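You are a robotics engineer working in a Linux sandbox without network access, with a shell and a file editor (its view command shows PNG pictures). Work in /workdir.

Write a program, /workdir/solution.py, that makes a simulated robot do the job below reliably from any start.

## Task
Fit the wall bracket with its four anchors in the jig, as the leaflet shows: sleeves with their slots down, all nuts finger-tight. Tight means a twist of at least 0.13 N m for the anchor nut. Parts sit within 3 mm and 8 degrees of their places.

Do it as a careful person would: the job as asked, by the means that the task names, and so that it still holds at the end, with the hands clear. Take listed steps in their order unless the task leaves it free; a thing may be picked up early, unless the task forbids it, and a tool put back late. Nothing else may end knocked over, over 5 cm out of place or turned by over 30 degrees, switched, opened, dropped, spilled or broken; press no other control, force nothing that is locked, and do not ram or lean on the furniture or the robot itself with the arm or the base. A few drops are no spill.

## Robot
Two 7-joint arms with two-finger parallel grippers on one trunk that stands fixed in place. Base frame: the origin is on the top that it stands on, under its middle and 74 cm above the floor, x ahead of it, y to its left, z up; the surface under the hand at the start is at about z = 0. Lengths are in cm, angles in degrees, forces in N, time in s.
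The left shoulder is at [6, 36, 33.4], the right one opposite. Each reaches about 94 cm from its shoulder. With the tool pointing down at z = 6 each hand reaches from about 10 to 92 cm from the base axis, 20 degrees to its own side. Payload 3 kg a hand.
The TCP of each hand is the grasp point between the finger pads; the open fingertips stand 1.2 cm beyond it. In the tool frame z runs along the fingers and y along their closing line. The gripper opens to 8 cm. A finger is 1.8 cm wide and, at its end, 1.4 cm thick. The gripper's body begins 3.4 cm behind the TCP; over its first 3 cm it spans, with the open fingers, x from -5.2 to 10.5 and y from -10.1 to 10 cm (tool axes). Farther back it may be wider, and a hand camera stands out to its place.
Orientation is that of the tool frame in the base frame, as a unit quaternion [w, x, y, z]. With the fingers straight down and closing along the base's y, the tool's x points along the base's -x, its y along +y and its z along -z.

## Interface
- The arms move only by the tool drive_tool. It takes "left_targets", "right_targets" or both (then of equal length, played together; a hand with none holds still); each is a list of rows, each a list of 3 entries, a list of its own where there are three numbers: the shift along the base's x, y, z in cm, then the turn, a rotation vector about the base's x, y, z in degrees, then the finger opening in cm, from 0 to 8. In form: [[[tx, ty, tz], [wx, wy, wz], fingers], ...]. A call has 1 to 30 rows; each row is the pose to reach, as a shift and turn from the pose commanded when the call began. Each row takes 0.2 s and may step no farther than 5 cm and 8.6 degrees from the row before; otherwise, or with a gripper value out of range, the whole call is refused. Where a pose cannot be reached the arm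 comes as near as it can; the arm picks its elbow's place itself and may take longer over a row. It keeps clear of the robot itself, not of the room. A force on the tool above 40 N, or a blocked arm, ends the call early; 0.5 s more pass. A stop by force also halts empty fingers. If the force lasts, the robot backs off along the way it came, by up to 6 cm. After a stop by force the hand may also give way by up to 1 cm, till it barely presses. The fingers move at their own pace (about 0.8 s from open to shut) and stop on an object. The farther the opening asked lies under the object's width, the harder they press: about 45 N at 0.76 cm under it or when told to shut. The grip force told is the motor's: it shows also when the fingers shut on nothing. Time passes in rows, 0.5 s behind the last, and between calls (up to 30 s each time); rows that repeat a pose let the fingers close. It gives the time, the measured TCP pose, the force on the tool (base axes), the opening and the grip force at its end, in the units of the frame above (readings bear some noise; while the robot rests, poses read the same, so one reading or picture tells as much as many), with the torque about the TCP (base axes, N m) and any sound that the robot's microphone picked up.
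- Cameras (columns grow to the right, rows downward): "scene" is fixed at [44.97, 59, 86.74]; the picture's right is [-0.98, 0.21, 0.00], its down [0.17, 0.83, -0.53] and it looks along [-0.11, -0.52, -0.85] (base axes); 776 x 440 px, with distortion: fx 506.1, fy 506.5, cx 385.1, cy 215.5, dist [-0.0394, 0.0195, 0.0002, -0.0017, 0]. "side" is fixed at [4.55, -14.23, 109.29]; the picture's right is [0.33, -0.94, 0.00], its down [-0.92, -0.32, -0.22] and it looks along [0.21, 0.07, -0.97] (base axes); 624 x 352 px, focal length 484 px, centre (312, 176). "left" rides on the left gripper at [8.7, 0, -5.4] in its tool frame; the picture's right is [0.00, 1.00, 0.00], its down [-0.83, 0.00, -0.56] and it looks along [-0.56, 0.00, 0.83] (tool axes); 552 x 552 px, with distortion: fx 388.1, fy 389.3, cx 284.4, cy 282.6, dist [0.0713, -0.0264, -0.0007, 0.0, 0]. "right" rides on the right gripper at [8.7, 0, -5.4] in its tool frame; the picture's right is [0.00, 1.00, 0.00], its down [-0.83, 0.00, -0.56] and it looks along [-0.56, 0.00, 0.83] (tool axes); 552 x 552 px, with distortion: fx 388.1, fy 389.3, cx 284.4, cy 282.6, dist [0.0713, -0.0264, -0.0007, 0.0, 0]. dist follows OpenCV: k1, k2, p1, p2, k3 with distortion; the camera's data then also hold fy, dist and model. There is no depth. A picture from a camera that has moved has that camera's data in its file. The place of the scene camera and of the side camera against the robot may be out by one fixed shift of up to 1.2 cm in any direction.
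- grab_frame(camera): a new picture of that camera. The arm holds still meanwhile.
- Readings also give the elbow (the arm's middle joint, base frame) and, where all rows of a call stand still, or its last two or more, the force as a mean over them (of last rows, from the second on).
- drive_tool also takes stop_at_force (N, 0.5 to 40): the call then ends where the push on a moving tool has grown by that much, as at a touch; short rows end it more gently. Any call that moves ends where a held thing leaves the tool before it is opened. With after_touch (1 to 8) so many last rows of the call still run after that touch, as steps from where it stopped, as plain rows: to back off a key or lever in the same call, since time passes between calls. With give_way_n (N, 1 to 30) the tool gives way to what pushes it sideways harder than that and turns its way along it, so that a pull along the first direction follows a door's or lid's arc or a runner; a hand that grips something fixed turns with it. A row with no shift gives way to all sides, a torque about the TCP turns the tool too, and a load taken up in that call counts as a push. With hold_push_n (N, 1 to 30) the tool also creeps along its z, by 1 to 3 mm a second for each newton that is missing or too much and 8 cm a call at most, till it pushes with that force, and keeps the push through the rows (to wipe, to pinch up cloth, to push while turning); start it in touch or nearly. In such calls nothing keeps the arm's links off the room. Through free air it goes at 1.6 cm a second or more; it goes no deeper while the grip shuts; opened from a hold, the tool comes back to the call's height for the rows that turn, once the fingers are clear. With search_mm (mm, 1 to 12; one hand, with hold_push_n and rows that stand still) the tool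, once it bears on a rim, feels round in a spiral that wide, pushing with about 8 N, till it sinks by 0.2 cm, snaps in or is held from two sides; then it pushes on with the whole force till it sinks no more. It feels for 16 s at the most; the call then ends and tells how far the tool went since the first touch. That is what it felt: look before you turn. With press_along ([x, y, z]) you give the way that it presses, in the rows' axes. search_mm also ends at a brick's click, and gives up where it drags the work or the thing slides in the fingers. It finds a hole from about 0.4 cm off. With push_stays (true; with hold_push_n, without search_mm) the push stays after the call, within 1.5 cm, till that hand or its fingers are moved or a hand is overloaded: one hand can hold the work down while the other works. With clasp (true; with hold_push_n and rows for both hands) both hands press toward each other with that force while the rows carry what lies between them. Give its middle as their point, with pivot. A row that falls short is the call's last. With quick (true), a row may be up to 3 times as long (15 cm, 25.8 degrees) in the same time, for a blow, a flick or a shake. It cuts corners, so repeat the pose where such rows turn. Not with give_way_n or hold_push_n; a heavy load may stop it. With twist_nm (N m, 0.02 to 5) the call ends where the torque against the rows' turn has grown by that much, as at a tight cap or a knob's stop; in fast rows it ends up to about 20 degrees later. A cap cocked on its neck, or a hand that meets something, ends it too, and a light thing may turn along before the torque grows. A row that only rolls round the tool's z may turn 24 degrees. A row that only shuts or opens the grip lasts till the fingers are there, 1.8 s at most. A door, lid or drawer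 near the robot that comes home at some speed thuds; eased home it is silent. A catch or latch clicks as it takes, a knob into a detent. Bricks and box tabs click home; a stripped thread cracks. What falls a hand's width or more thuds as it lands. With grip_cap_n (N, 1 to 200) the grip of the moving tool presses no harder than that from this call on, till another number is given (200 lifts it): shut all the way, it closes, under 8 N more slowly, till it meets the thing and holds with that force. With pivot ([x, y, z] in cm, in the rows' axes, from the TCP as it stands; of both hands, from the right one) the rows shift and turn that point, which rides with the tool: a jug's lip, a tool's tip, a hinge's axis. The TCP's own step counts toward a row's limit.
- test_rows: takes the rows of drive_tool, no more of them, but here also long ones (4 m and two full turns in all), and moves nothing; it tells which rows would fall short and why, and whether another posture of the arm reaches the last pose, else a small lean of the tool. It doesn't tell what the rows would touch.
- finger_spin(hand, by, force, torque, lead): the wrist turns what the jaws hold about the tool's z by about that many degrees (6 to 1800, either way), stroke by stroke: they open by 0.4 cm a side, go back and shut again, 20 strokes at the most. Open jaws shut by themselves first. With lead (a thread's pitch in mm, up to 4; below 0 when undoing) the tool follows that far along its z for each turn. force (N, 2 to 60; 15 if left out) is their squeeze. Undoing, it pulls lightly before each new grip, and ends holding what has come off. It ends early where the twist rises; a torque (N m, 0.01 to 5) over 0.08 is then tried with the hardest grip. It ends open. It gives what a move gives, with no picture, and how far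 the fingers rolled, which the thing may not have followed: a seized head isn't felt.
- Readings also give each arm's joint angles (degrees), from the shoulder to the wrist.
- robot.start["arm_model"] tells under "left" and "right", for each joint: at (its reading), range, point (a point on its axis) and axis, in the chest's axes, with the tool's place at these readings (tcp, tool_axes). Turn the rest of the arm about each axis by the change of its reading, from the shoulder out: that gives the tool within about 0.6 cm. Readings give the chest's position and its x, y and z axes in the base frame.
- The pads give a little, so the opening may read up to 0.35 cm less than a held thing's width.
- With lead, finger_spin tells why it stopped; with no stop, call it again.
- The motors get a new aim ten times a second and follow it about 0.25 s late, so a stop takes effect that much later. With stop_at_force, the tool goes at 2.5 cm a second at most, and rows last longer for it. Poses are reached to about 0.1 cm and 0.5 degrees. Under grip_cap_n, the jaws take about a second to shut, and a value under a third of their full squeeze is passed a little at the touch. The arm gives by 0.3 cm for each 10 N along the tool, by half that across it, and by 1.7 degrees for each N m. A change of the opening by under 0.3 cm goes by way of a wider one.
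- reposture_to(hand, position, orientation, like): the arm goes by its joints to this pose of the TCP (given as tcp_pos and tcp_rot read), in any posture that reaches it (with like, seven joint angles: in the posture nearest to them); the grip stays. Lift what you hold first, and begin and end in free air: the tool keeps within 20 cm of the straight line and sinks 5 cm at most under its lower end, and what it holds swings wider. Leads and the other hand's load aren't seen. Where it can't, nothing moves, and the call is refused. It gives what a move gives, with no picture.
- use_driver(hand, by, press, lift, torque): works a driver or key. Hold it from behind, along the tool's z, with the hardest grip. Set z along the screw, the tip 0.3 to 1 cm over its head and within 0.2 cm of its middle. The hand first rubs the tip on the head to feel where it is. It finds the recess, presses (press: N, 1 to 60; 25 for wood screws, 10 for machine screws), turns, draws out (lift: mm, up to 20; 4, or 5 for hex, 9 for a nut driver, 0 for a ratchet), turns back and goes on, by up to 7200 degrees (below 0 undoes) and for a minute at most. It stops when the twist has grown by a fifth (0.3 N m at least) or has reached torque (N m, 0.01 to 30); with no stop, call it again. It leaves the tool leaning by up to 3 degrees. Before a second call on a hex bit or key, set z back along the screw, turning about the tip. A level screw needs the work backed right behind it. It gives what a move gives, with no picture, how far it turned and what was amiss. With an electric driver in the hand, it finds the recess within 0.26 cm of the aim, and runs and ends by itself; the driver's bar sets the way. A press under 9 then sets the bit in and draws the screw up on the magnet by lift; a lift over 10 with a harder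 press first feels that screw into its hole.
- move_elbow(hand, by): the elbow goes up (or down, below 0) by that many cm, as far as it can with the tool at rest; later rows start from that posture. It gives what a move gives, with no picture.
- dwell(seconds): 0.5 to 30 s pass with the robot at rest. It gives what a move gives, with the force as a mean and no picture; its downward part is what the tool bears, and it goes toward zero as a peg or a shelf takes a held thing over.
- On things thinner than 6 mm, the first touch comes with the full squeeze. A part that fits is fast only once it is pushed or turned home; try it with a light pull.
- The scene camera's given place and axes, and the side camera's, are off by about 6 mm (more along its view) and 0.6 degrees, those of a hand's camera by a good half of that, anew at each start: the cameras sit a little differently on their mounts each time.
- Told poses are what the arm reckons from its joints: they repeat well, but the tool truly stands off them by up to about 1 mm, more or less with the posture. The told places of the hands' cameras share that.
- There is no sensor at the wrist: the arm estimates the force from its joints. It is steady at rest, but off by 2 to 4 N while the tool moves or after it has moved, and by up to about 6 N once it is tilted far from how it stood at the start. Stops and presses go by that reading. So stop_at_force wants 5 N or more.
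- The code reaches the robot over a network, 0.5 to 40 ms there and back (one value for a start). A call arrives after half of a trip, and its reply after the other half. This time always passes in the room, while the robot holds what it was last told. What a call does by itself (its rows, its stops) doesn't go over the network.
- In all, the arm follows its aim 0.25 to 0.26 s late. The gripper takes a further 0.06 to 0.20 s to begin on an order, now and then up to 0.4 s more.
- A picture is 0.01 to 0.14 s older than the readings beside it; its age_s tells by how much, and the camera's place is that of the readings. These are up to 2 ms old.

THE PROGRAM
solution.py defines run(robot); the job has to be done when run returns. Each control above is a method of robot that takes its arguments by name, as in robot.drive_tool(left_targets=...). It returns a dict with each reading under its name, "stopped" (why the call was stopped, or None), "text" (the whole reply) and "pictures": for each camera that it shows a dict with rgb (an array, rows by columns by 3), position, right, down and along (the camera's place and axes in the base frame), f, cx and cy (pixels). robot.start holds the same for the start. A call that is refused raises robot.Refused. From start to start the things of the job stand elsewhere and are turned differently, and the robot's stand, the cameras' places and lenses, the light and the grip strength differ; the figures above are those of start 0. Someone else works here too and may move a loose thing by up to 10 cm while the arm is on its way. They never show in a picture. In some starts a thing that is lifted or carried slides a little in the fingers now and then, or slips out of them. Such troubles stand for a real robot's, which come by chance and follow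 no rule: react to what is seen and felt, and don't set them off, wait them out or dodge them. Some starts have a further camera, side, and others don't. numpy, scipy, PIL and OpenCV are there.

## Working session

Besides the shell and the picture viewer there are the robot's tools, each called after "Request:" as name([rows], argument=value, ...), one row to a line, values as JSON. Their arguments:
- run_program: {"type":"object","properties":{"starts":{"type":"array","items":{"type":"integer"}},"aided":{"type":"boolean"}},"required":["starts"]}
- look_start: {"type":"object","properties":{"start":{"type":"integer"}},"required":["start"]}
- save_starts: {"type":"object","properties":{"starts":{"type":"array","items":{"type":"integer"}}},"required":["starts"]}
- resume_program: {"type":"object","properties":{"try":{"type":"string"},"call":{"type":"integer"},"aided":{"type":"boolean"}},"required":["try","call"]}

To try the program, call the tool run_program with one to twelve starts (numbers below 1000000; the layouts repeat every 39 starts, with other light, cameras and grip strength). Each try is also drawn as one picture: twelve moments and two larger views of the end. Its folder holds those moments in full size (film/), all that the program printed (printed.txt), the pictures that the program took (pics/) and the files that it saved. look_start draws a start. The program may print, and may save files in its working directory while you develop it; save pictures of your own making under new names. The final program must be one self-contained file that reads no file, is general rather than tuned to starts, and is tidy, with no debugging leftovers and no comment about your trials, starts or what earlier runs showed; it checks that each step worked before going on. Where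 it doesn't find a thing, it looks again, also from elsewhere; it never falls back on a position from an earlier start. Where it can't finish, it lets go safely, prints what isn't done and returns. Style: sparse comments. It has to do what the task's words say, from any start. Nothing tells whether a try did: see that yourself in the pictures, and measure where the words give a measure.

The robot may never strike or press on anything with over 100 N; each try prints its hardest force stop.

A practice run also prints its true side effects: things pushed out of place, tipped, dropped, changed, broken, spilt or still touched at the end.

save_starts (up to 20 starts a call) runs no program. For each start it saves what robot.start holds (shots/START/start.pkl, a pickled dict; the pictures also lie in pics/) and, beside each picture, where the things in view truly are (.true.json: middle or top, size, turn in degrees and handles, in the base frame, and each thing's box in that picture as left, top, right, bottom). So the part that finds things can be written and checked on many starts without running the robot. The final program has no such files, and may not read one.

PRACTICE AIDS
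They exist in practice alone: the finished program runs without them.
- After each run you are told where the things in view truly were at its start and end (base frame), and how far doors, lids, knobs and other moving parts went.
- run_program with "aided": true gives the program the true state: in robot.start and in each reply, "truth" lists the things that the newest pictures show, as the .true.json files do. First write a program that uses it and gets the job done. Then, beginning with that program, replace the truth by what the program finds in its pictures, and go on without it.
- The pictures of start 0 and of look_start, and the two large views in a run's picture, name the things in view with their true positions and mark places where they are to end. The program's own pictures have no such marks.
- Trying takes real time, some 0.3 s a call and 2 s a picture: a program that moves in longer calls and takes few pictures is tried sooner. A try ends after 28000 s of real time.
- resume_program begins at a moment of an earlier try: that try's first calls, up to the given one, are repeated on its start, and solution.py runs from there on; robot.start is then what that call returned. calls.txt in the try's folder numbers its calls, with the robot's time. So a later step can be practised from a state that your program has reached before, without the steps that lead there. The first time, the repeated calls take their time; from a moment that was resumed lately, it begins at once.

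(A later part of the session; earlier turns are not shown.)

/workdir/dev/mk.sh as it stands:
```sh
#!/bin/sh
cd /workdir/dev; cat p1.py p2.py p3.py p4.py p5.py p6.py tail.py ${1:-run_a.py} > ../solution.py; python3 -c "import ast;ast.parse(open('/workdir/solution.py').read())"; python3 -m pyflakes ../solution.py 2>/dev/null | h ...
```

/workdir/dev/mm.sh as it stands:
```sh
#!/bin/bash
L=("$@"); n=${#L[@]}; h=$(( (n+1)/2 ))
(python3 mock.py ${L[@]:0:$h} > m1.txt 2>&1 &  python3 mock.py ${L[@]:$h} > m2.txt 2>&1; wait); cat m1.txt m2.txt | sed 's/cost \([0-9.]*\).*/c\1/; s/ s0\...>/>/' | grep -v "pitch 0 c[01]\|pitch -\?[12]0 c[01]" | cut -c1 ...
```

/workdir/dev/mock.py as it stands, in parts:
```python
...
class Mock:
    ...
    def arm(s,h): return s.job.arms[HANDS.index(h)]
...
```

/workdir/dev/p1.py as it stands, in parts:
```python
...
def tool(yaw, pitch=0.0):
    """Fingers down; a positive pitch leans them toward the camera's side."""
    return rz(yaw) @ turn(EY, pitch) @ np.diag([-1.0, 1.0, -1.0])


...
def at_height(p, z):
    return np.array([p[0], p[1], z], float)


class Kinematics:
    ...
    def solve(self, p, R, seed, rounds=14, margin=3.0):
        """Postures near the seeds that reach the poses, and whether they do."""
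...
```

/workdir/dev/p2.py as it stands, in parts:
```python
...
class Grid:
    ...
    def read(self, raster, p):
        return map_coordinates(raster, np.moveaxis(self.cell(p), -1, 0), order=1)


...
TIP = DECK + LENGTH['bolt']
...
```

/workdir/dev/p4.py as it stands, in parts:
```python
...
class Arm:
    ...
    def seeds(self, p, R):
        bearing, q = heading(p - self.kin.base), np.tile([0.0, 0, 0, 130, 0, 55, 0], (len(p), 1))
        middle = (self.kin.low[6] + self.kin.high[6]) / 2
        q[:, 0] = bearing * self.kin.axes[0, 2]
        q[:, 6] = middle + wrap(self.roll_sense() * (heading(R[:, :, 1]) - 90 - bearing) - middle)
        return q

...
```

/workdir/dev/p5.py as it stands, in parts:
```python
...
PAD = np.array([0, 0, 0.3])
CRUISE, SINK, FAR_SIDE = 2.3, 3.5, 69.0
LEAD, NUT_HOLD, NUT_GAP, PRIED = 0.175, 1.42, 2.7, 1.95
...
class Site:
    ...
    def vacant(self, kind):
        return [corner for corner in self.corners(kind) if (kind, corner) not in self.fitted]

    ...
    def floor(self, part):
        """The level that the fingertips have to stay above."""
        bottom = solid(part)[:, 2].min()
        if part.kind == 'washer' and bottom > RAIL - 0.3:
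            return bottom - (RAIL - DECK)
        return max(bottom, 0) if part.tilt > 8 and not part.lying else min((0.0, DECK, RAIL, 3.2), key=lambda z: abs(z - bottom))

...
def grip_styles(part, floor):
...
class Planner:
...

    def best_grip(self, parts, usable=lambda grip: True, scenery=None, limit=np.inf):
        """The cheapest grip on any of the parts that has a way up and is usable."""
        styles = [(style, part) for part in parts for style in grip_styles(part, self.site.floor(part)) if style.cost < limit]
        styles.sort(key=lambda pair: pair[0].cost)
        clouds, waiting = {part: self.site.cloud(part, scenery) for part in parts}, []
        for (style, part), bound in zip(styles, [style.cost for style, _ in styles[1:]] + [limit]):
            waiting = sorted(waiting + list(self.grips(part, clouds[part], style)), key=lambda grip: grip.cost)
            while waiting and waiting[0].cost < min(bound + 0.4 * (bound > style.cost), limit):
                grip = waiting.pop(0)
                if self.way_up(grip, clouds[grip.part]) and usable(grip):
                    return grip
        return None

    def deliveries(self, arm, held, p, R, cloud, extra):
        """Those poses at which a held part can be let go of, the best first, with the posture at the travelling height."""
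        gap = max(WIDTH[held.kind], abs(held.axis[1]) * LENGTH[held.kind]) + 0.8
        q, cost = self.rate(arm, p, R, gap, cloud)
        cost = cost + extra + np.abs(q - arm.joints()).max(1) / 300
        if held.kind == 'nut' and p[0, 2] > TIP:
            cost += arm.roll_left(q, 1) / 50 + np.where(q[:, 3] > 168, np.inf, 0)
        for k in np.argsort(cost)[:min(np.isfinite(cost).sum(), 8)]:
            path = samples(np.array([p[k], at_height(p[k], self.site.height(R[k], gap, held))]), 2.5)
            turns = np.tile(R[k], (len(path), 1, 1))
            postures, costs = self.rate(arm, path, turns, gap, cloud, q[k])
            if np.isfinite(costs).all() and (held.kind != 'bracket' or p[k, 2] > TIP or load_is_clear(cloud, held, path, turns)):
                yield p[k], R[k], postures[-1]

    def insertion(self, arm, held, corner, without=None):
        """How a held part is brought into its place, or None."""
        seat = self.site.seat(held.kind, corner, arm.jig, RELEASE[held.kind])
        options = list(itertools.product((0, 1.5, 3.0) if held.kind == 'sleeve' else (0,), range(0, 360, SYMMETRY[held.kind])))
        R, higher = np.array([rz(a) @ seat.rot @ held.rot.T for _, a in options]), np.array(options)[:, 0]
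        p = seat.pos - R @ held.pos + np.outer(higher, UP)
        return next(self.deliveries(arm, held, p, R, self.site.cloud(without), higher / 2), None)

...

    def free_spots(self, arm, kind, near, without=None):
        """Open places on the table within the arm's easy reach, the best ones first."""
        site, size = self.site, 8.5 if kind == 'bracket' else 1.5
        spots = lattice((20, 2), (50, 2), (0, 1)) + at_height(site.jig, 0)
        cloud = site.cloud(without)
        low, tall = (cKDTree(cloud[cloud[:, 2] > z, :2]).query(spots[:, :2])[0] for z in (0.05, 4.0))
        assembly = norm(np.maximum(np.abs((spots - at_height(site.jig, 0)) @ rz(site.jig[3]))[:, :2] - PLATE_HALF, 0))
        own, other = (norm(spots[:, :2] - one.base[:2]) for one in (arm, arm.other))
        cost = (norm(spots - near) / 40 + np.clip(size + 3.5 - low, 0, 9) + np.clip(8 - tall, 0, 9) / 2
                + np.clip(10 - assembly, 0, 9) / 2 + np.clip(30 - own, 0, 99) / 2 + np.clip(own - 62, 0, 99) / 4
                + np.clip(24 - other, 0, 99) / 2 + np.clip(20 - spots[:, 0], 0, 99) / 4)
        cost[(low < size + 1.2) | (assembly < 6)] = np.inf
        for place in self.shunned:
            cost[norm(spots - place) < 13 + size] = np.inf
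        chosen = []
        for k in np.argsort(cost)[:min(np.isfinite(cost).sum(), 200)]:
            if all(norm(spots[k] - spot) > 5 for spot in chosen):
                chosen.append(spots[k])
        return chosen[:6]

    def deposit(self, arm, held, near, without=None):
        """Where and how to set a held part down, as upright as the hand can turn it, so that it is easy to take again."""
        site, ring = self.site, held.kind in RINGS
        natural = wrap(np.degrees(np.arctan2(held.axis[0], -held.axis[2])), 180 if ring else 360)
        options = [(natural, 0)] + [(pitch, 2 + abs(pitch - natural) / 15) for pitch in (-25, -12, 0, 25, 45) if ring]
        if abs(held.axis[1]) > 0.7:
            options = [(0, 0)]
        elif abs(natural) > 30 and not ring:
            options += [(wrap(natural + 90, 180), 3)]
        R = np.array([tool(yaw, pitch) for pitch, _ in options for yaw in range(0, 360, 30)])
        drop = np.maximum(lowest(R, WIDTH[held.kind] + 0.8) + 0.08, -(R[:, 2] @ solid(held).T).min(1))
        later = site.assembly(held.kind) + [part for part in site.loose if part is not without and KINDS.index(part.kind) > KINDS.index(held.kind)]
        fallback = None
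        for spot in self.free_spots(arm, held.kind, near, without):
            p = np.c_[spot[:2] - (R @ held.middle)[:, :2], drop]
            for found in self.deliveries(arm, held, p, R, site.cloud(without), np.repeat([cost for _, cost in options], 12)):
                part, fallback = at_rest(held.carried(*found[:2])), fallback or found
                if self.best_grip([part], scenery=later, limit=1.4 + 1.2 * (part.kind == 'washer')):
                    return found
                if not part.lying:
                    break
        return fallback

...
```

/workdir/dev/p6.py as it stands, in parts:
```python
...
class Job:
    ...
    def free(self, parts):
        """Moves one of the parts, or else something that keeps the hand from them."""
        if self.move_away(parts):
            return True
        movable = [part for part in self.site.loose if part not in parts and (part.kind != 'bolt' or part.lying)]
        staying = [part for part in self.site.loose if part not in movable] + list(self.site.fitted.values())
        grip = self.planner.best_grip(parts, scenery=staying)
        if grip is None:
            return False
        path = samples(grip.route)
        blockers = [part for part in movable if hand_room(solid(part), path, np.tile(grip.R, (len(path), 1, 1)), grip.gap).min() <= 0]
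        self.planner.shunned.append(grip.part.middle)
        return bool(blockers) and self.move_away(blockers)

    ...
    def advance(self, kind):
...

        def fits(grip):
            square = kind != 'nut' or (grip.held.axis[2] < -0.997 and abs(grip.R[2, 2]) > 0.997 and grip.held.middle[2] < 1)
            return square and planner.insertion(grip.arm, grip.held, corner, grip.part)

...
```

```bash
cd /workdir/dev; kill -- -$(cat /tmp/bash_jobs.1000/25fc1f5da1b3/pid); timeout 150 python3 -u mock.py 3 | sed 's/cost \([0-9.]*\).*/c\1/; s/ s0\...>/>/' | tail -22 | cut -c1-150
```

```text
pick left <nut [30.92  6.28  0.66] y45 t17> yaw -125 pitch 0 c2.23
set aside nut [24.25  0.13  1.49] pitch -17
pick right <bolt [22.21 34.21  5.83] y0 t0> yaw -204 pitch 0 c1.92
pick right <bolt [21.39 39.17  5.9 ] y-0 t0> yaw -192 pitch -20 c1.57
pick left <bolt [19.94 49.04  5.85] y0 t0> yaw 48 pitch 40 c3.12
pick left <bolt [20.72 44.15  5.88] y0 t0> yaw 24 pitch 40 c2.85
pick right <sleeve [47.61 13.26  2.96] y-0 t0> yaw 24 pitch 0 c0.9
pick right <sleeve [47.75 26.35  2.94] y-0 t0> yaw 12 pitch 0 c0.19
pick right <sleeve [17.99 24.86  2.95] y-0 t0> yaw -12 pitch 20 c1.59
pick left <sleeve [35.07 48.93  2.92] y-0 t0> yaw -24 pitch 20 c1.71
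pick right <bracket [42.68 -8.33  2.25] y13 t0> yaw -167 pitch 0 c0.87
pick right <washer [15.74  7.55  2.13] y0 t0> yaw -112 pitch 0 c0.89
pick right <washer [16.55 -2.41  2.1 ] y0 t0> yaw -240 pitch 0 c1.74
pick right <washer [16.94 -7.38  2.1 ] y0 t0> yaw -56 pitch 10 c2.13
pick right <washer [16.14  2.57  2.12] y0 t0> yaw -112 pitch -10 c2.5
pick right <nut [24.03  0.01  0.5 ] y20 t0> yaw -250 pitch 0 c0.08
pick right <nut [32.03  0.01  0.5 ] y-0 t0> yaw 90 pitch 0 c0.28
pick right <nut [22.43  8.66  0.42] y44 t0> yaw 64 pitch 0 c1.28
pick left <nut [ 23.41 -20.19   0.46] y14 t0> yaw -76 pitch 0 c0.96
set aside nut [ 24.03 -17.99   1.4 ] pitch 0
pick left <nut [ 24.03 -17.99   0.5 ] y-0 t0> yaw -90 pitch 0 c0.05
set aside nut [ 24.03 -17.99   1.35] pitch 0
```

```bash
cd /workdir/dev && python3 - <<'E'
s=open('p5.py').read()
s=s.replace('''    def best_grip(self, parts, usable=lambda grip: True, scenery=None, limit=np.inf):
        """The cheapest grip on any of the parts that has a way up and is usable."""
        styles = [(style, part) for part in parts for style in grip_styles(part, self.site.floor(part)) if style.cost < limit]
''','''    def best_grip(self, parts, usable=lambda grip: True, scenery=None, limit=np.inf, square=False):
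        """The cheapest grip on any of the parts that has a way up and is usable; a square one is deep and along the part's axis."""
        styles = [(style, part) for part in parts for style in grip_styles(part, self.site.floor(part))
                  if style.cost < limit and not (square and (style.pitch or style.lift or part.tilt > 4))]
''')
s=s.replace('''    def free_spots(self, arm, kind, near, without=None):''','''    def serving(self, kind):
        """The arms that reach the next place for a kind of part with their fingers down."""
        seat = self.site.seat(kind, self.site.vacant(kind)[0])
        p, R = np.tile(at_height(seat.pos, TIP + 1), (4, 1)), np.array([tool(yaw) for yaw in range(0, 360, 90)])
        postures = (arm.kin.solve(p, R, arm.seeds(p, R), 24) for arm in self.arms)
        return [arm for arm, (q, solved) in zip(self.arms, postures) if (solved & (q[:, 3] < MOST_FOLDED)).any()] or self.arms

    def free_spots(self, arm, kind, near, without=None):''')
s=s.replace("""        cost[(low < size + 1.2)""","""        if arm not in self.serving(kind):
            cost += np.clip(30 - other, 0, 99) / 2 + np.clip(other - 62, 0, 99) / 4
        cost[(low < size + 1.2)""")
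s=s.replace("""        fallback = None
""","""        fallback, serving = None, self.serving(held.kind)
""")
s=s.replace("if self.best_grip([part], scenery=later, limit=1.4 + 1.2 * (part.kind == 'washer')):","if self.best_grip([part], lambda grip: grip.arm in serving, later, 1.4 + 1.2 * (part.kind == 'washer')):")
s=s.replace("q[:, 3] > 168","q[:, 3] > MOST_FOLDED")
s=s.replace("CRUISE, SINK, FAR_SIDE = 2.3, 3.5, 69.0","CRUISE, SINK, FAR_SIDE, MOST_FOLDED = 2.3, 3.5, 69.0, 168.0")
open('p5.py','w').write(s)
s=open('p6.py').read()
a=s.index("\n        def fits(grip):"); b=s.index("        if grip is None:\n            if not self.free(parts)")
s=s[:a]+"""        grip = planner.best_grip(parts, lambda grip: planner.insertion(grip.arm, grip.held, corner, grip.part), square=kind == 'nut')
"""+s[b:]
open('p6.py','w').write(s)
E
sed -i 's/python3 mock.py/timeout 280 python3 -u mock.py/g' mm.sh; G="ok\|FAIL\|Error\|MOCK" ./mm.sh 3 4 5 8 11 14 15 16 19 33 36 12
```

```text
3 ok sim 846 calls 539 swings 64 cpu 28
4 ok sim 853 calls 549 swings 65 cpu 23
5 ok sim 820 calls 528 swings 69 cpu 19
8 ok sim 801 calls 523 swings 58 cpu 14
11 ok sim 738 calls 490 swings 41 cpu 10
14 ok sim 837 calls 537 swings 65 cpu 28
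15 ok sim 774 calls 509 swings 54 cpu 26
16 ok sim 761 calls 492 swings 53 cpu 19
19 ok sim 833 calls 543 swings 63 cpu 18
33 ok sim 813 calls 528 swings 62 cpu 14
36 ok sim 862 calls 569 swings 62 cpu 16
12 ok sim 803 calls 530 swings 48 cpu 19
```

```bash
cd /workdir/dev && ./mk.sh; cat > sum.sh <<'E'
#!/bin/bash
# brief digest of runs
for d in /workdir/runs/$1*; do echo "== $(basename $d) L$(( ${d##*start} % 39 )) $(grep -a "CHECKPOINT" $d/log.txt | tail -1 | cut -d' ' -f2-)"; grep -an "^PRINT\|REFUSED\|passed its limit\|Error" $d/log.txt | sed 's/  call \([a-z]*\) [a-z_]* \([0-9.]*\) \(\[[^]]*\]\).*passed its limit at \([0-9]*\).*/ FORCE \4 \1 t=\2 \3/; s/PRINT//; s/Trying again: //' | cut -c1-140; done
E
chmod +x sum.sh
```

```text
(no output)
```

Request:
run_program(starts=[251,252,256,218,219,220,221,222,223,224,225,226], aided=true)

```text
start 251: the program ran to its end; ended at 1709 s after 1178 calls; force stops 0; side effects: none; picture: runs/018_start251/film.png
truly, at the start (base frame, cm): wall bracket middle [39.1, -20.8, 2.3], turned -101.0 degrees; anchor bolt middle [24.5, 40.1, 5.9], turned -102.0 degrees; slotted sleeve middle [44.4, 12.7, 3.0], turned 10.0 degrees; anchor washer middle [29.1, -10.0, 2.1], turned -90.0 degrees; anchor bolt middle [23.1, 35.3, 5.9], turned -85.0 degrees; slotted sleeve middle [30.4, 50.1, 3.0], turned 39.0 degrees; anchor washer middle [29.1, -15.0, 2.1], turned -90.0 degrees; anchor bolt middle [21.7, 30.5, 5.9], turned -118.0 degrees; slotted sleeve middle [23.9, 12.1, 3.0], turned -43.0 degrees; anchor washer middle [29.1, -20.0, 2.1], turned -90.0 degrees; anchor bolt middle [20.4, 25.7, 5.9], turned -73.0 degrees; slotted sleeve middle [35.7, -5.5, 3.0], turned -18.0 degrees; anchor washer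 middle [29.1, -25.0, 2.1], turned -90.0 degrees; anchor nut middle [17.1, 13.1, 0.5], turned 116.0 degrees; anchor nut middle [39.8, 6.5, 0.5], turned 110.0 degrees; anchor nut middle [13.5, 0.7, 0.5], turned -150.0 degrees
truly, at the end (base frame, cm): wall bracket middle [32.0, 8.0, 11.1], turned -90.0 degrees; anchor bolt middle [28.8, 2.8, 5.9], turned 143.0 degrees; slotted sleeve middle [35.2, 13.2, 5.8], turned -95.0 degrees; anchor washer middle [35.2, 13.2, 9.3], turned -113.0 degrees; anchor bolt middle [28.8, 13.2, 5.9], turned -97.0 degrees; slotted sleeve middle [28.8, 13.2, 5.8], turned -5.0 degrees; anchor washer middle [35.3, 2.8, 9.3], turned -91.0 degrees; anchor bolt middle [35.2, 2.8, 5.9], turned -157.0 degrees; slotted sleeve middle [28.8, 2.8, 5.8], turned -28.0 degrees; anchor washer middle [28.8, 13.3, 9.3], turned -68.0 degrees; anchor bolt middle [35.2, 13.2, 5.9], turned -97.0 degrees; slotted sleeve middle [35.3, 2.8, 5.8], turned -26.0 degrees; anchor washer middle [28.8, 2.8, 9.3], turned -80.0 degrees; anchor nut middle [35.2, 2.8, 10.0], turned -31.0 degrees; anchor nut middle [28.8, 13.2, 10.0], turned -30.0 degrees; anchor nut middle [28.8, 2.8, 10.0], turned 119.0 degrees
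Trying again: a bolt slipped out of the fingers
Trying again: a nut slipped out of the fingers
Trying again: a nut slipped out of the fingers
Trying again: a nut is no longer on its bolt
Trying again: a nut slipped out of the fingers
Trying again: a nut slipped out of the fingers
Trying again: a nut slipped out of the fingers
done

start 252: the program ran to its end; ended at 1295 s after 861 calls; force stops 0; side effects: none; picture: runs/018_start252/film.png
truly, at the start (base frame, cm): wall bracket middle [42.8, -2.9, 2.3], turned 84.0 degrees; anchor bolt middle [19.5, 46.0, 5.9], turned -66.0 degrees; slotted sleeve middle [42.7, 26.1, 3.0], turned 138.0 degrees; anchor washer middle [31.4, -3.8, 2.1], turned -88.0 degrees; anchor bolt middle [21.3, 41.3, 5.9], turned -49.0 degrees; slotted sleeve middle [43.0, 52.1, 3.0], turned -152.0 degrees; anchor washer middle [31.6, -8.8, 2.1], turned -88.0 degrees; anchor bolt middle [23.0, 36.6, 5.9], turned -82.0 degrees; slotted sleeve middle [19.3, 52.9, 3.0], turned -94.0 degrees; anchor washer middle [31.7, -13.8, 2.1], turned -88.0 degrees; anchor bolt middle [24.7, 31.9, 5.9], turned -37.0 degrees; slotted sleeve middle [37.4, 11.3, 4.2], turned -68.0 degrees; anchor washer middle [31.9, -18.8, 2.1], turned -88.0 degrees; anchor nut middle [19.3, 10.6, 0.5], turned 151.0 degrees; anchor nut middle [34.8, 16.5, 1.7], turned 105.0 degrees; anchor nut middle [29.0, 20.4, 1.7], turned -109.0 degrees
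truly, at the end (base frame, cm): wall bracket middle [32.0, 17.9, 11.1], turned 89.0 degrees; anchor bolt middle [28.8, 23.2, 5.9], turned 143.0 degrees; slotted sleeve middle [35.2, 12.8, 5.8], turned 113.0 degrees; anchor washer middle [35.2, 23.2, 9.3], turned -49.0 degrees; anchor bolt middle [28.8, 12.8, 5.9], turned 144.0 degrees; slotted sleeve middle [28.8, 23.2, 5.8], turned 62.0 degrees; anchor washer middle [35.2, 12.8, 9.3], turned -88.0 degrees; anchor bolt middle [35.2, 12.8, 5.9], turned 83.0 degrees; slotted sleeve middle [28.8, 12.9, 5.8], turned 121.0 degrees; anchor washer middle [28.8, 23.2, 9.3], turned -44.0 degrees; anchor bolt middle [35.2, 23.2, 5.9], turned -96.0 degrees; slotted sleeve middle [35.2, 23.1, 5.8], turned -144.0 degrees; anchor nut middle [35.2, 12.8, 10.0], turned 48.0 degrees; anchor nut middle [35.2, 23.2, 10.0], turned 56.0 degrees; anchor nut middle [28.8, 23.2, 10.0], turned 57.0 degrees; anchor nut middle [28.8, 12.8, 10.0], turned -11.0 degrees
Trying again: an arm could not be turned out of the way
done

start 256: the program ran to its end; ended at 1462 s after 951 calls; force stops 0; side effects: none; picture: runs/018_start256/film.png
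truly, at the start (base frame, cm): wall bracket middle [40.5, -16.5, 2.3], turned -143.0 degrees; anchor bolt middle [21.3, 48.3, 5.9], turned -92.0 degrees; slotted sleeve middle [38.7, 55.0, 3.0], turned 138.0 degrees; anchor washer middle [20.6, -2.0, 2.1], turned -107.0 degrees; anchor bolt middle [20.7, 43.3, 5.9], turned -75.0 degrees; slotted sleeve middle [28.3, 57.5, 3.0], turned 144.0 degrees; anchor washer middle [19.2, -6.8, 2.1], turned -107.0 degrees; anchor bolt middle [20.2, 38.4, 5.9], turned -108.0 degrees; slotted sleeve middle [41.8, 24.6, 3.0], turned 88.0 degrees; anchor washer middle [17.7, -11.6, 2.1], turned -107.0 degrees; anchor bolt middle [19.7, 33.4, 5.9], turned -63.0 degrees; slotted sleeve middle [14.5, 15.4, 3.0], turned -4.0 degrees; anchor washer middle [16.3, -16.4, 2.1], turned -107.0 degrees; anchor nut middle [6.8, 19.5, 0.5], turned 162.0 degrees; anchor nut middle [38.0, 12.2, 0.5], turned 171.0 degrees; anchor nut middle [27.6, -25.7, 0.5], turned 26.0 degrees
truly, at the end (base frame, cm): wall bracket middle [27.0, 18.0, 11.1], turned -90.0 degrees; anchor bolt middle [30.2, 23.2, 5.9], turned -156.0 degrees; slotted sleeve middle [23.8, 12.8, 5.8], turned -50.0 degrees; anchor washer middle [30.3, 23.2, 9.3], turned -82.0 degrees; anchor bolt middle [23.8, 23.2, 5.9], turned 143.0 degrees; slotted sleeve middle [23.8, 23.2, 5.8], turned 137.0 degrees; anchor washer middle [30.2, 12.9, 9.3], turned -89.0 degrees; anchor bolt middle [23.8, 12.8, 5.9], turned 143.0 degrees; slotted sleeve middle [30.3, 23.2, 5.8], turned 105.0 degrees; anchor washer middle [23.8, 23.2, 9.3], turned 172.0 degrees; anchor bolt middle [30.2, 12.8, 5.9], turned -96.0 degrees; slotted sleeve middle [30.2, 12.9, 5.8], turned -48.0 degrees; anchor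 washer middle [23.8, 12.8, 9.3], turned -92.0 degrees; anchor nut middle [23.8, 12.8, 10.0], turned -10.0 degrees; anchor nut middle [30.2, 12.8, 10.0], turned -91.0 degrees; anchor nut middle [23.8, 23.2, 10.0], turned 173.0 degrees
Trying again: a bolt cannot be brought to its place as it is held
Trying again: a nut slipped out of the fingers
done

start 218: the program ran to its end; ended at 1757 s after 1100 calls; force stops 0; side effects: none; picture: runs/018_start218/film.png
truly, at the start (base frame, cm): wall bracket middle [42.0, -5.9, 2.3], turned -179.0 degrees; anchor bolt middle [26.7, 38.8, 5.9], turned -122.0 degrees; slotted sleeve middle [44.6, 14.4, 3.0], turned -47.0 degrees; anchor washer middle [29.4, -10.6, 2.1], turned -90.0 degrees; anchor bolt middle [23.8, 34.8, 5.9], turned -105.0 degrees; slotted sleeve middle [42.4, 6.7, 3.0], turned -11.0 degrees; anchor washer middle [29.4, -15.6, 2.1], turned -90.0 degrees; anchor bolt middle [20.8, 30.8, 5.9], turned -138.0 degrees; slotted sleeve middle [26.9, 18.8, 3.0], turned 40.0 degrees; anchor washer middle [29.4, -20.6, 2.1], turned -90.0 degrees; anchor bolt middle [17.9, 26.7, 5.9], turned -93.0 degrees; slotted sleeve middle [32.6, 15.2, 4.2], turned 109.0 degrees; anchor washer middle [29.5, -25.6, 2.1], turned -90.0 degrees; anchor nut middle [14.8, 2.5, 0.5], turned -36.0 degrees; anchor nut middle [39.1, -18.1, 0.5], turned 152.0 degrees; anchor nut middle [17.6, 11.4, 0.5], turned 145.0 degrees
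truly, at the end (base frame, cm): wall bracket middle [31.9, 8.1, 11.1], turned -91.0 degrees; anchor bolt middle [28.8, 2.8, 5.9], turned 90.0 degrees; slotted sleeve middle [28.9, 13.2, 5.8], turned -11.0 degrees; anchor washer middle [35.2, 13.2, 9.3], turned -109.0 degrees; anchor bolt middle [35.2, 13.2, 5.9], turned -156.0 degrees; slotted sleeve middle [35.2, 13.2, 5.8], turned 3.0 degrees; anchor washer middle [35.2, 2.8, 9.3], turned -70.0 degrees; anchor bolt middle [35.2, 2.8, 5.9], turned -154.0 degrees; slotted sleeve middle [28.8, 2.8, 5.8], turned 41.0 degrees; anchor washer middle [30.2, 25.2, 0.1], turned 34.0 degrees; anchor bolt middle [28.8, 13.2, 5.9], turned -34.0 degrees; slotted sleeve middle [35.2, 2.8, 5.8], turned 105.0 degrees; anchor washer middle [28.7, 2.8, 9.3], turned -110.0 degrees; anchor nut middle [35.2, 2.8, 10.0], turned -128.0 degrees; anchor nut middle [35.2, 13.2, 10.0], turned -12.0 degrees; anchor nut middle [28.8, 13.2, 9.7], turned 154.0 degrees
b.prepare(); job.assemble()
                   ~~~~~~~~~~~~^^
  File "solution.py", line 2023, in assemble
    raise Trouble('the work makes no headway')
<run_path>.Trouble: the work makes no headway

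Not done: 1 x nut not fitted; 4 x nut not tightened

start 219: the program ran to its end; ended at 1237 s after 795 calls; force stops 0; side effects: none; picture: runs/018_start219/film.png
truly, at the start (base frame, cm): wall bracket middle [56.0, -11.8, 2.3], turned -144.0 degrees; anchor bolt middle [26.1, 51.8, 5.9], turned -82.0 degrees; slotted sleeve middle [20.2, 55.7, 3.0], turned -98.0 degrees; anchor washer middle [30.9, -5.1, 2.1], turned -95.0 degrees; anchor bolt middle [26.4, 46.8, 5.9], turned -65.0 degrees; slotted sleeve middle [19.2, 37.9, 3.0], turned -35.0 degrees; anchor washer middle [30.4, -10.1, 2.1], turned -95.0 degrees; anchor bolt middle [26.7, 41.8, 5.9], turned -98.0 degrees; slotted sleeve middle [42.6, 30.0, 3.0], turned -112.0 degrees; anchor washer middle [29.9, -15.1, 2.1], turned -95.0 degrees; anchor bolt middle [27.0, 36.8, 5.9], turned -53.0 degrees; slotted sleeve middle [39.2, 45.1, 4.2], turned 113.0 degrees; anchor washer middle [29.4, -20.0, 2.1], turned -95.0 degrees; anchor nut middle [45.4, 12.8, 0.5], turned -35.0 degrees; anchor nut middle [23.8, 2.0, 0.5], turned 118.0 degrees; anchor nut middle [39.3, 2.4, 0.5], turned 40.0 degrees
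truly, at the end (base frame, cm): wall bracket middle [32.1, 18.0, 11.1], turned -90.0 degrees; anchor bolt middle [28.8, 23.2, 5.9], turned -156.0 degrees; slotted sleeve middle [28.9, 23.2, 5.8], turned 138.0 degrees; anchor washer middle [35.2, 23.2, 9.3], turned -84.0 degrees; anchor bolt middle [28.8, 12.8, 5.9], turned 145.0 degrees; slotted sleeve middle [28.8, 12.9, 5.8], turned -138.0 degrees; anchor washer middle [35.2, 12.8, 9.3], turned -109.0 degrees; anchor bolt middle [35.2, 12.8, 5.9], turned -97.0 degrees; slotted sleeve middle [35.2, 23.2, 5.8], turned -61.0 degrees; anchor washer middle [28.9, 23.2, 9.3], turned -37.0 degrees; anchor bolt middle [35.2, 23.2, 5.9], turned -97.0 degrees; slotted sleeve middle [35.2, 12.8, 5.8], turned 71.0 degrees; anchor washer middle [28.8, 12.9, 9.3], turned -105.0 degrees; anchor nut middle [35.2, 12.8, 10.0], turned -124.0 degrees; anchor nut middle [28.8, 12.8, 10.0], turned -65.0 degrees; anchor nut middle [28.8, 23.2, 10.0], turned 119.0 degrees
done

start 220: the program ran to its end; ended at 346 s after 212 calls; force stops 0; side effects: wb bolt0 is still touched; picture: runs/018_start220/film.png
truly, at the start (base frame, cm): wall bracket middle [43.2, -7.3, 2.3], turned -88.0 degrees; anchor bolt middle [28.6, 45.7, 5.9], turned -90.0 degrees; slotted sleeve middle [20.8, 39.7, 3.0], turned -4.0 degrees; anchor washer middle [17.1, 7.8, 2.1], turned -88.0 degrees; anchor bolt middle [28.2, 40.8, 5.9], turned -73.0 degrees; slotted sleeve middle [42.9, 10.8, 3.0], turned -19.0 degrees; anchor washer middle [17.3, 2.8, 2.1], turned -88.0 degrees; anchor bolt middle [27.8, 35.8, 5.9], turned -106.0 degrees; slotted sleeve middle [21.3, 17.0, 3.0], turned -22.0 degrees; anchor washer middle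 [17.5, -2.2, 2.1], turned -88.0 degrees; anchor bolt middle [27.4, 30.8, 5.9], turned -61.0 degrees; slotted sleeve middle [35.4, 51.3, 3.0], turned -23.0 degrees; anchor washer middle [17.7, -7.2, 2.1], turned -88.0 degrees; anchor nut middle [41.4, 26.5, 0.5], turned -156.0 degrees; anchor nut middle [44.6, 6.3, 0.5], turned 86.0 degrees; anchor nut middle [27.7, -12.2, 0.5], turned 152.0 degrees
truly, at the end (base frame, cm): wall bracket middle [43.2, -7.3, 2.3], turned -88.0 degrees; anchor bolt middle [-34.8, -59.6, 32.3], turned 48.0 degrees; slotted sleeve middle [20.8, 39.7, 3.0], turned -4.0 degrees; anchor washer middle [17.1, 7.8, 2.1], turned -88.0 degrees; anchor bolt middle [28.2, 40.8, 5.9], turned -73.0 degrees; slotted sleeve middle [42.9, 10.8, 3.0], turned -19.0 degrees; anchor washer middle [17.3, 2.8, 2.1], turned -88.0 degrees; anchor bolt middle [35.2, 7.8, 5.9], turned -151.0 degrees; slotted sleeve middle [21.3, 17.0, 3.0], turned -22.0 degrees; anchor washer middle [17.5, -2.2, 2.1], turned -88.0 degrees; anchor bolt middle [35.2, 18.1, 5.9], turned -90.0 degrees; slotted sleeve middle [35.4, 51.3, 3.0], turned -23.0 degrees; anchor washer middle [17.7, -7.2, 2.1], turned -88.0 degrees; anchor nut middle [41.4, 26.5, 0.5], turned -156.0 degrees; anchor nut middle [44.6, 6.3, 0.5], turned 86.0 degrees; anchor nut middle [27.7, -12.2, 0.5], turned 152.0 degrees
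Trying again: a pose was out of reach
Trying again: a pose was out of reach
Trying again: a pose was out of reach
Trying again: a pose was out of reach
Trying again: a pose was out of reach
Trying again: a pose was out of reach
Trying again: a pose was out of reach
Trying again: a pose was out of reach
Trying again: a pose was out of reach
Trying again: a pose was out of reach
Trying again: a pose was out of reach
Trying again: a pose was out of reach
Trying again: a pose was out of reach
Trying again: a pose was out of reach
^^^^^^^^^^^^^^^^^^^^^^^^^^^^^^^^^^^^^^^^^^^^^^^^^^^^^^^^^^^^^^^
  File "solution.py", line 1068, in follow
    raise Unreached('a pose was out of reach')
<run_path>.Unreached: a pose was out of reach

While clearing the hands: a pose was out of reach
Not done: 2 x bolt not fitted; 4 x sleeve not fitted; 1 x bracket not fitted; 4 x washer not fitted; 4 x nut not fitted; 4 x nut not tightened

start 221: the program ran to its end; ended at 1705 s after 1163 calls; force stops 0; side effects: none; picture: runs/018_start221/film.png
truly, at the start (base frame, cm): wall bracket middle [44.5, -25.8, 2.3], turned 86.0 degrees; anchor bolt middle [22.2, 35.4, 5.9], turned -113.0 degrees; slotted sleeve middle [20.7, 15.5, 3.0], turned -134.0 degrees; anchor washer middle [32.5, -9.5, 2.1], turned -88.0 degrees; anchor bolt middle [20.0, 30.9, 5.9], turned -96.0 degrees; slotted sleeve middle [29.1, 36.9, 0.8], turned -98.0 degrees; anchor washer middle [32.7, -14.4, 2.1], turned -88.0 degrees; anchor bolt middle [17.7, 26.4, 5.9], turned -129.0 degrees; slotted sleeve middle [39.2, 46.2, 3.0], turned 96.0 degrees; anchor washer middle [32.9, -19.4, 2.1], turned -88.0 degrees; anchor bolt middle [15.5, 22.0, 5.9], turned -84.0 degrees; slotted sleeve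 middle [34.4, 15.8, 4.2], turned 99.0 degrees; anchor washer middle [33.1, -24.4, 2.1], turned -88.0 degrees; anchor nut middle [14.6, -19.2, 0.5], turned -8.0 degrees; anchor nut middle [37.5, 10.0, 1.7], turned -68.0 degrees; anchor nut middle [26.5, 11.1, 1.7], turned -175.0 degrees
truly, at the end (base frame, cm): wall bracket middle [32.0, 7.9, 11.1], turned 89.0 degrees; anchor bolt middle [35.2, 2.8, 5.9], turned -157.0 degrees; slotted sleeve middle [28.8, 13.2, 5.8], turned 136.0 degrees; anchor washer middle [35.2, 13.2, 9.3], turned -73.0 degrees; anchor bolt middle [28.8, 2.8, 5.9], turned -153.0 degrees; slotted sleeve middle [28.8, 2.7, 5.8], turned -162.0 degrees; anchor washer middle [35.2, 2.7, 9.3], turned -70.0 degrees; anchor bolt middle [28.8, 13.2, 5.9], turned 145.0 degrees; slotted sleeve middle [35.2, 2.8, 5.8], turned -31.0 degrees; anchor washer middle [28.8, 13.3, 9.3], turned -30.0 degrees; anchor bolt middle [35.2, 13.2, 5.9], turned -97.0 degrees; slotted sleeve middle [35.2, 13.2, 5.8], turned 109.0 degrees; anchor washer middle [28.7, 2.7, 9.3], turned -4.0 degrees; anchor nut middle [35.2, 13.2, 10.0], turned -151.0 degrees; anchor nut middle [35.2, 2.8, 10.0], turned 151.0 degrees; anchor nut middle [28.8, 13.2, 10.0], turned 57.0 degrees
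Trying again: a sleeve did not go into its place
Trying again: a sleeve cannot be brought to its place as it is held
Trying again: no hand can get at a nut on its bolt
Trying again: no hand can get at a nut on its bolt
Trying again: no hand can get at a nut on its bolt
Trying again: no hand can get at a nut on its bolt
Trying again: no hand can get at a nut on its bolt
done

start 222: the program ran to its end; ended at 1149 s after 771 calls; force stops 0; side effects: none; picture: runs/018_start222/film.png
truly, at the start (base frame, cm): wall bracket middle [47.0, -32.5, 2.3], turned 113.0 degrees; anchor bolt middle [17.6, 21.2, 5.9], turned -86.0 degrees; slotted sleeve middle [26.5, 4.2, 4.2], turned -83.0 degrees; anchor washer middle [34.7, -23.6, 2.1], turned -92.0 degrees; anchor bolt middle [17.6, 16.2, 5.9], turned -69.0 degrees; slotted sleeve middle [23.3, 14.4, 3.0], turned -16.0 degrees; anchor washer middle [34.5, -28.6, 2.1], turned -92.0 degrees; anchor bolt middle [17.6, 11.2, 5.9], turned -102.0 degrees; slotted sleeve middle [42.4, 28.3, 3.0], turned -20.0 degrees; anchor washer middle [34.4, -33.5, 2.1], turned -92.0 degrees; anchor bolt middle [17.6, 6.2, 5.9], turned -57.0 degrees; slotted sleeve middle [39.9, 34.3, 3.0], turned 106.0 degrees; anchor washer middle [34.3, -38.5, 2.1], turned -92.0 degrees; anchor nut middle [41.9, 0.0, 0.5], turned 79.0 degrees; anchor nut middle [23.6, -22.2, 0.5], turned -180.0 degrees; anchor nut middle [27.9, -45.3, 0.5], turned 117.0 degrees
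truly, at the end (base frame, cm): wall bracket middle [32.0, -2.0, 11.1], turned 89.0 degrees; anchor bolt middle [28.8, -7.2, 5.9], turned -96.0 degrees; slotted sleeve middle [28.8, -7.2, 5.8], turned 114.0 degrees; anchor washer middle [35.2, 3.2, 9.3], turned 9.0 degrees; anchor bolt middle [28.8, 3.2, 5.9], turned -95.0 degrees; slotted sleeve middle [35.2, 3.2, 5.8], turned 59.0 degrees; anchor washer middle [35.2, -7.2, 9.3], turned -73.0 degrees; anchor bolt middle [35.2, -7.2, 5.9], turned -157.0 degrees; slotted sleeve middle [35.2, -7.2, 5.8], turned -24.0 degrees; anchor washer middle [28.8, 3.2, 9.3], turned -55.0 degrees; anchor bolt middle [35.2, 3.2, 5.9], turned -97.0 degrees; slotted sleeve middle [28.8, 3.2, 5.8], turned 101.0 degrees; anchor washer middle [28.8, -7.2, 9.3], turned -93.0 degrees; anchor nut middle [35.2, -7.2, 10.0], turned 132.0 degrees; anchor nut middle [35.2, 3.2, 10.0], turned 89.0 degrees; anchor nut middle [28.8, 3.2, 10.0], turned 111.0 degrees
done

start 223: the program ran to its end; ended at 1591 s after 1140 calls; force stops 0; side effects: none; picture: runs/018_start223/film.png
truly, at the start (base frame, cm): wall bracket middle [42.7, -15.8, 2.3], turned -88.0 degrees; anchor bolt middle [25.1, 51.1, 5.9], turned -82.0 degrees; slotted sleeve middle [48.3, 28.0, 3.0], turned -9.0 degrees; anchor washer middle [23.6, 2.2, 2.1], turned -114.0 degrees; anchor bolt middle [25.4, 46.1, 5.9], turned -65.0 degrees; slotted sleeve middle [47.9, 14.7, 3.0], turned -16.0 degrees; anchor washer middle [21.6, -2.3, 2.1], turned -114.0 degrees; anchor bolt middle [25.7, 41.1, 5.9], turned -98.0 degrees; slotted sleeve middle [18.6, 36.3, 3.0], turned 62.0 degrees; anchor washer middle [19.6, -6.9, 2.1], turned -114.0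 degrees; anchor bolt middle [26.1, 36.2, 5.9], turned -53.0 degrees; slotted sleeve middle [17.7, 32.7, 3.0], turned 33.0 degrees; anchor washer middle [17.5, -11.5, 2.1], turned -114.0 degrees; anchor nut middle [33.3, -0.6, 0.5], turned 5.0 degrees; anchor nut middle [44.7, 21.5, 0.5], turned 33.0 degrees; anchor nut middle [16.2, 23.9, 0.5], turned 101.0 degrees
truly, at the end (base frame, cm): wall bracket middle [32.0, 17.9, 11.1], turned -90.0 degrees; anchor bolt middle [35.2, 12.8, 5.9], turned 150.0 degrees; slotted sleeve middle [28.7, 23.1, 5.8], turned 52.0 degrees; anchor washer middle [35.2, 12.8, 9.3], turned -114.0 degrees; anchor bolt middle [28.8, 12.8, 5.9], turned 91.0 degrees; slotted sleeve middle [35.1, 12.9, 5.8], turned 3.0 degrees; anchor washer middle [35.1, 23.2, 9.3], turned -95.0 degrees; anchor bolt middle [28.8, 23.2, 5.9], turned -149.0 degrees; slotted sleeve middle [28.8, 12.8, 5.8], turned 143.0 degrees; anchor washer middle [28.8, 23.1, 9.3], turned -94.0 degrees; anchor bolt middle [35.1, 23.2, 5.9], turned -90.0 degrees; slotted sleeve middle [35.1, 23.2, 5.8], turned -29.0 degrees; anchor washer middle [29.3, 13.5, 10.2], turned -72.0 degrees; anchor nut middle [35.7, -0.5, 0.5], turned 149.0 degrees; anchor nut middle [44.7, 21.5, 0.5], turned 33.0 degrees; anchor nut middle [20.7, 20.3, 0.5], turned 99.0 degrees
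Trying again: a nut is no longer where it was
Trying again: a bolt slipped out of the fingers
Trying again: a bolt is no longer where it was
Trying again: a bolt did not go into its place
Trying again: a washer slipped out of the fingers
Trying again: a washer was not found
Trying again: a washer was not found
Trying again: a nut did not go into its place
Trying again: a washer was not found
Trying again: a washer was not found
Trying again: a washer was not found
Trying again: a washer was not found
Trying again: a washer was not found
Trying again: a washer was not found
                                               ~~~~~~~~^^^^^^^^^^^^
  File "solution.py", line 1968, in advance
    raise Trouble(f'a {kind} was not found')
<run_path>.Trouble: a washer was not found

Not done: 1 x washer not fitted; 4 x nut not fitted; 4 x nut not tightened

start 224: the program ran to its end; ended at 1680 s after 1143 calls; force stops 0; side effects: none; picture: runs/018_start224/film.png
truly, at the start (base frame, cm): wall bracket middle [41.9, -15.5, 2.3], turned 80.0 degrees; anchor bolt middle [23.0, 53.4, 5.9], turned -78.0 degrees; slotted sleeve middle [31.5, 25.4, 4.2], turned 171.0 degrees; anchor washer middle [28.2, 2.0, 2.1], turned -99.0 degrees; anchor bolt middle [23.7, 48.4, 5.9], turned -61.0 degrees; slotted sleeve middle [30.6, 37.7, 3.0], turned 60.0 degrees; anchor washer middle [27.4, -2.9, 2.1], turned -99.0 degrees; anchor bolt middle [24.3, 43.5, 5.9], turned -94.0 degrees; slotted sleeve middle [41.5, 18.0, 3.0], turned -73.0 degrees; anchor washer middle [26.6, -7.9, 2.1], turned -99.0 degrees; anchor bolt middle [25.0, 38.5, 5.9], turned -49.0 degrees; slotted sleeve middle [16.9, 35.1, 3.0], turned 72.0 degrees; anchor washer middle [25.8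, -12.8, 2.1], turned -99.0 degrees; anchor nut middle [49.6, -4.5, 0.5], turned 120.0 degrees; anchor nut middle [8.5, -17.8, 0.5], turned -16.0 degrees; anchor nut middle [29.9, -23.0, 0.5], turned -37.0 degrees
truly, at the end (base frame, cm): wall bracket middle [31.9, 18.0, 11.1], turned 90.0 degrees; anchor bolt middle [35.2, 12.8, 5.9], turned 83.0 degrees; slotted sleeve middle [35.2, 23.2, 5.8], turned -158.0 degrees; anchor washer middle [35.3, 23.2, 9.3], turned -79.0 degrees; anchor bolt middle [28.8, 23.2, 5.9], turned -157.0 degrees; slotted sleeve middle [28.8, 12.8, 5.8], turned 131.0 degrees; anchor washer middle [35.3, 12.8, 9.3], turned -101.0 degrees; anchor bolt middle [35.2, 23.2, 5.9], turned -97.0 degrees; slotted sleeve middle [35.2, 12.8, 5.8], turned -75.0 degrees; anchor washer middle [28.8, 23.2, 9.3], turned -43.0 degrees; anchor bolt middle [28.8, 12.8, 5.9], turned 23.0 degrees; slotted sleeve middle [28.8, 23.2, 5.8], turned -148.0 degrees; anchor washer middle [28.8, 12.8, 9.3], turned -87.0 degrees; anchor nut middle [35.2, 23.2, 10.0], turned -9.0 degrees; anchor nut middle [28.8, 12.8, 10.0], turned 109.0 degrees; anchor nut middle [35.2, 12.8, 10.0], turned 90.0 degrees
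Trying again: a bolt slipped out of the fingers
Trying again: a bolt is no longer where it was
Trying again: a sleeve cannot be brought to its place as it is held
Trying again: a washer did not go into its place
While clearing the hands: an arm could not be turned out of the way
done

start 225: the program ran to its end; ended at 1833 s after 1236 calls; force stops 0; side effects: none; picture: runs/018_start225/film.png
truly, at the start (base frame, cm): wall bracket middle [42.3, -25.7, 2.3], turned 4.0 degrees; anchor bolt middle [15.3, 14.3, 5.9], turned -92.0 degrees; slotted sleeve middle [34.5, 1.2, 3.0], turned -161.0 degrees; anchor washer middle [23.4, -31.9, 2.1], turned -84.0 degrees; anchor bolt middle [14.7, 9.3, 5.9], turned -75.0 degrees; slotted sleeve middle [30.1, -14.2, 4.2], turned -114.0 degrees; anchor washer middle [23.9, -36.9, 2.1], turned -84.0 degrees; anchor bolt middle [14.2, 4.3, 5.9], turned -108.0 degrees; slotted sleeve middle [30.9, 7.6, 3.0], turned -105.0 degrees; anchor washer middle [24.4, -41.9, 2.1], turned -84.0 degrees; anchor bolt middle [13.7, -0.6, 5.9], turned -63.0 degrees; slotted sleeve middle [46.8, 6.9, 3.0], turned 33.0 degrees; anchor washer middle [24.9, -46.8, 2.1], turned -84.0 degrees; anchor nut middle [44.6, -42.0, 0.5], turned 91.0 degrees; anchor nut middle [16.2, -25.2, 0.5], turned 120.0 degrees; anchor nut middle [40.2, -39.6, 0.5], turned 31.0 degrees
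truly, at the end (base frame, cm): wall bracket middle [32.0, -12.0, 11.1], turned 89.0 degrees; anchor bolt middle [28.8, -17.2, 5.9], turned 146.0 degrees; slotted sleeve middle [28.7, -17.2, 5.8], turned -105.0 degrees; anchor washer middle [35.3, -6.8, 9.3], turned -65.0 degrees; anchor bolt middle [28.8, -6.8, 5.9], turned -95.0 degrees; slotted sleeve middle [35.2, -17.2, 5.8], turned -2.0 degrees; anchor washer middle [35.2, -17.2, 9.3], turned -64.0 degrees; anchor bolt middle [35.2, -17.2, 5.9], turned -95.0 degrees; slotted sleeve middle [35.2, -6.8, 5.8], turned -49.0 degrees; anchor washer middle [28.7, -17.2, 9.3], turned -65.0 degrees; anchor bolt middle [35.2, -6.8, 5.9], turned -37.0 degrees; slotted sleeve middle [28.8, -6.8, 5.8], turned 92.0 degrees; anchor washer middle [28.8, -6.8, 9.3], turned 34.0 degrees; anchor nut middle [35.2, -17.2, 10.0], turned 152.0 degrees; anchor nut middle [35.2, -6.8, 10.0], turned -90.0 degrees; anchor nut middle [28.8, -17.2, 10.0], turned 14.0 degrees
Trying again: a sleeve slipped out of the fingers
Trying again: a sleeve did not go into its place
Trying again: a nut keeps shifting in the fingers
Trying again: a nut does not come down
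Trying again: no hand can get at a nut on its bolt
Trying again: no hand can get at a nut on its bolt
Trying again: no hand can get at a nut on its bolt
Trying again: no hand can get at a nut on its bolt
done

start 226: the program ran to its end; ended at 1528 s after 1066 calls; force stops 0; side effects: none; picture: runs/018_start226/film.png
truly, at the start (base frame, cm): wall bracket middle [40.4, -12.0, 2.3], turned 93.0 degrees; anchor bolt middle [21.2, 40.2, 5.9], turned -88.0 degrees; slotted sleeve middle [30.5, 31.9, 3.0], turned 49.0 degrees; anchor washer middle [29.7, -9.2, 2.1], turned -86.0 degrees; anchor bolt middle [20.9, 35.2, 5.9], turned -71.0 degrees; slotted sleeve middle [21.7, 14.5, 3.0], turned -80.0 degrees; anchor washer middle [30.0, -14.2, 2.1], turned -86.0 degrees; anchor bolt middle [20.7, 30.2, 5.9], turned -104.0 degrees; slotted sleeve middle [45.7, 37.8, 3.0], turned -114.0 degrees; anchor washer middle [30.4, -19.2, 2.1], turned -86.0 degrees; anchor bolt middle [20.5, 25.2, 5.9], turned -59.0 degrees; slotted sleeve middle [15.2, 24.3, 3.0], turned 132.0 degrees; anchor washer middle [30.7, -24.2, 2.1], turned -86.0 degrees; anchor nut middle [43.5, 9.6, 0.5], turned -71.0 degrees; anchor nut middle [12.2, -11.6, 0.5], turned 1.0 degrees; anchor nut middle [29.7, 8.7, 1.7], turned 150.0 degrees
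truly, at the end (base frame, cm): wall bracket middle [31.9, 8.0, 11.1], turned 90.0 degrees; anchor bolt middle [28.8, 2.8, 5.9], turned -153.0 degrees; slotted sleeve middle [28.8, 2.7, 5.8], turned 28.0 degrees; anchor washer middle [35.2, 13.2, 9.3], turned -79.0 degrees; anchor bolt middle [28.8, 13.2, 5.9], turned -157.0 degrees; slotted sleeve middle [28.8, 13.2, 5.8], turned 131.0 degrees; anchor washer middle [28.8, 2.7, 9.3], turned -134.0 degrees; anchor bolt middle [35.2, 2.8, 5.9], turned -154.0 degrees; slotted sleeve middle [35.2, 13.2, 5.8], turned 159.0 degrees; anchor washer middle [35.2, 2.7, 9.3], turned -69.0 degrees; anchor bolt middle [35.2, 13.2, 5.9], turned -97.0 degrees; slotted sleeve middle [35.2, 2.8, 5.8], turned 95.0 degrees; anchor washer middle [28.8, 13.2, 9.3], turned -110.0 degrees; anchor nut middle [28.8, 13.2, 10.0], turned -10.0 degrees; anchor nut middle [28.8, 2.8, 10.0], turned -86.0 degrees; anchor nut middle [35.2, 2.8, 10.0], turned 32.0 degrees
Trying again: a sleeve did not go into its place
Trying again: a washer did not go into its place
Trying again: a washer slipped out of the fingers
Trying again: a washer slipped out of the fingers
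done
```

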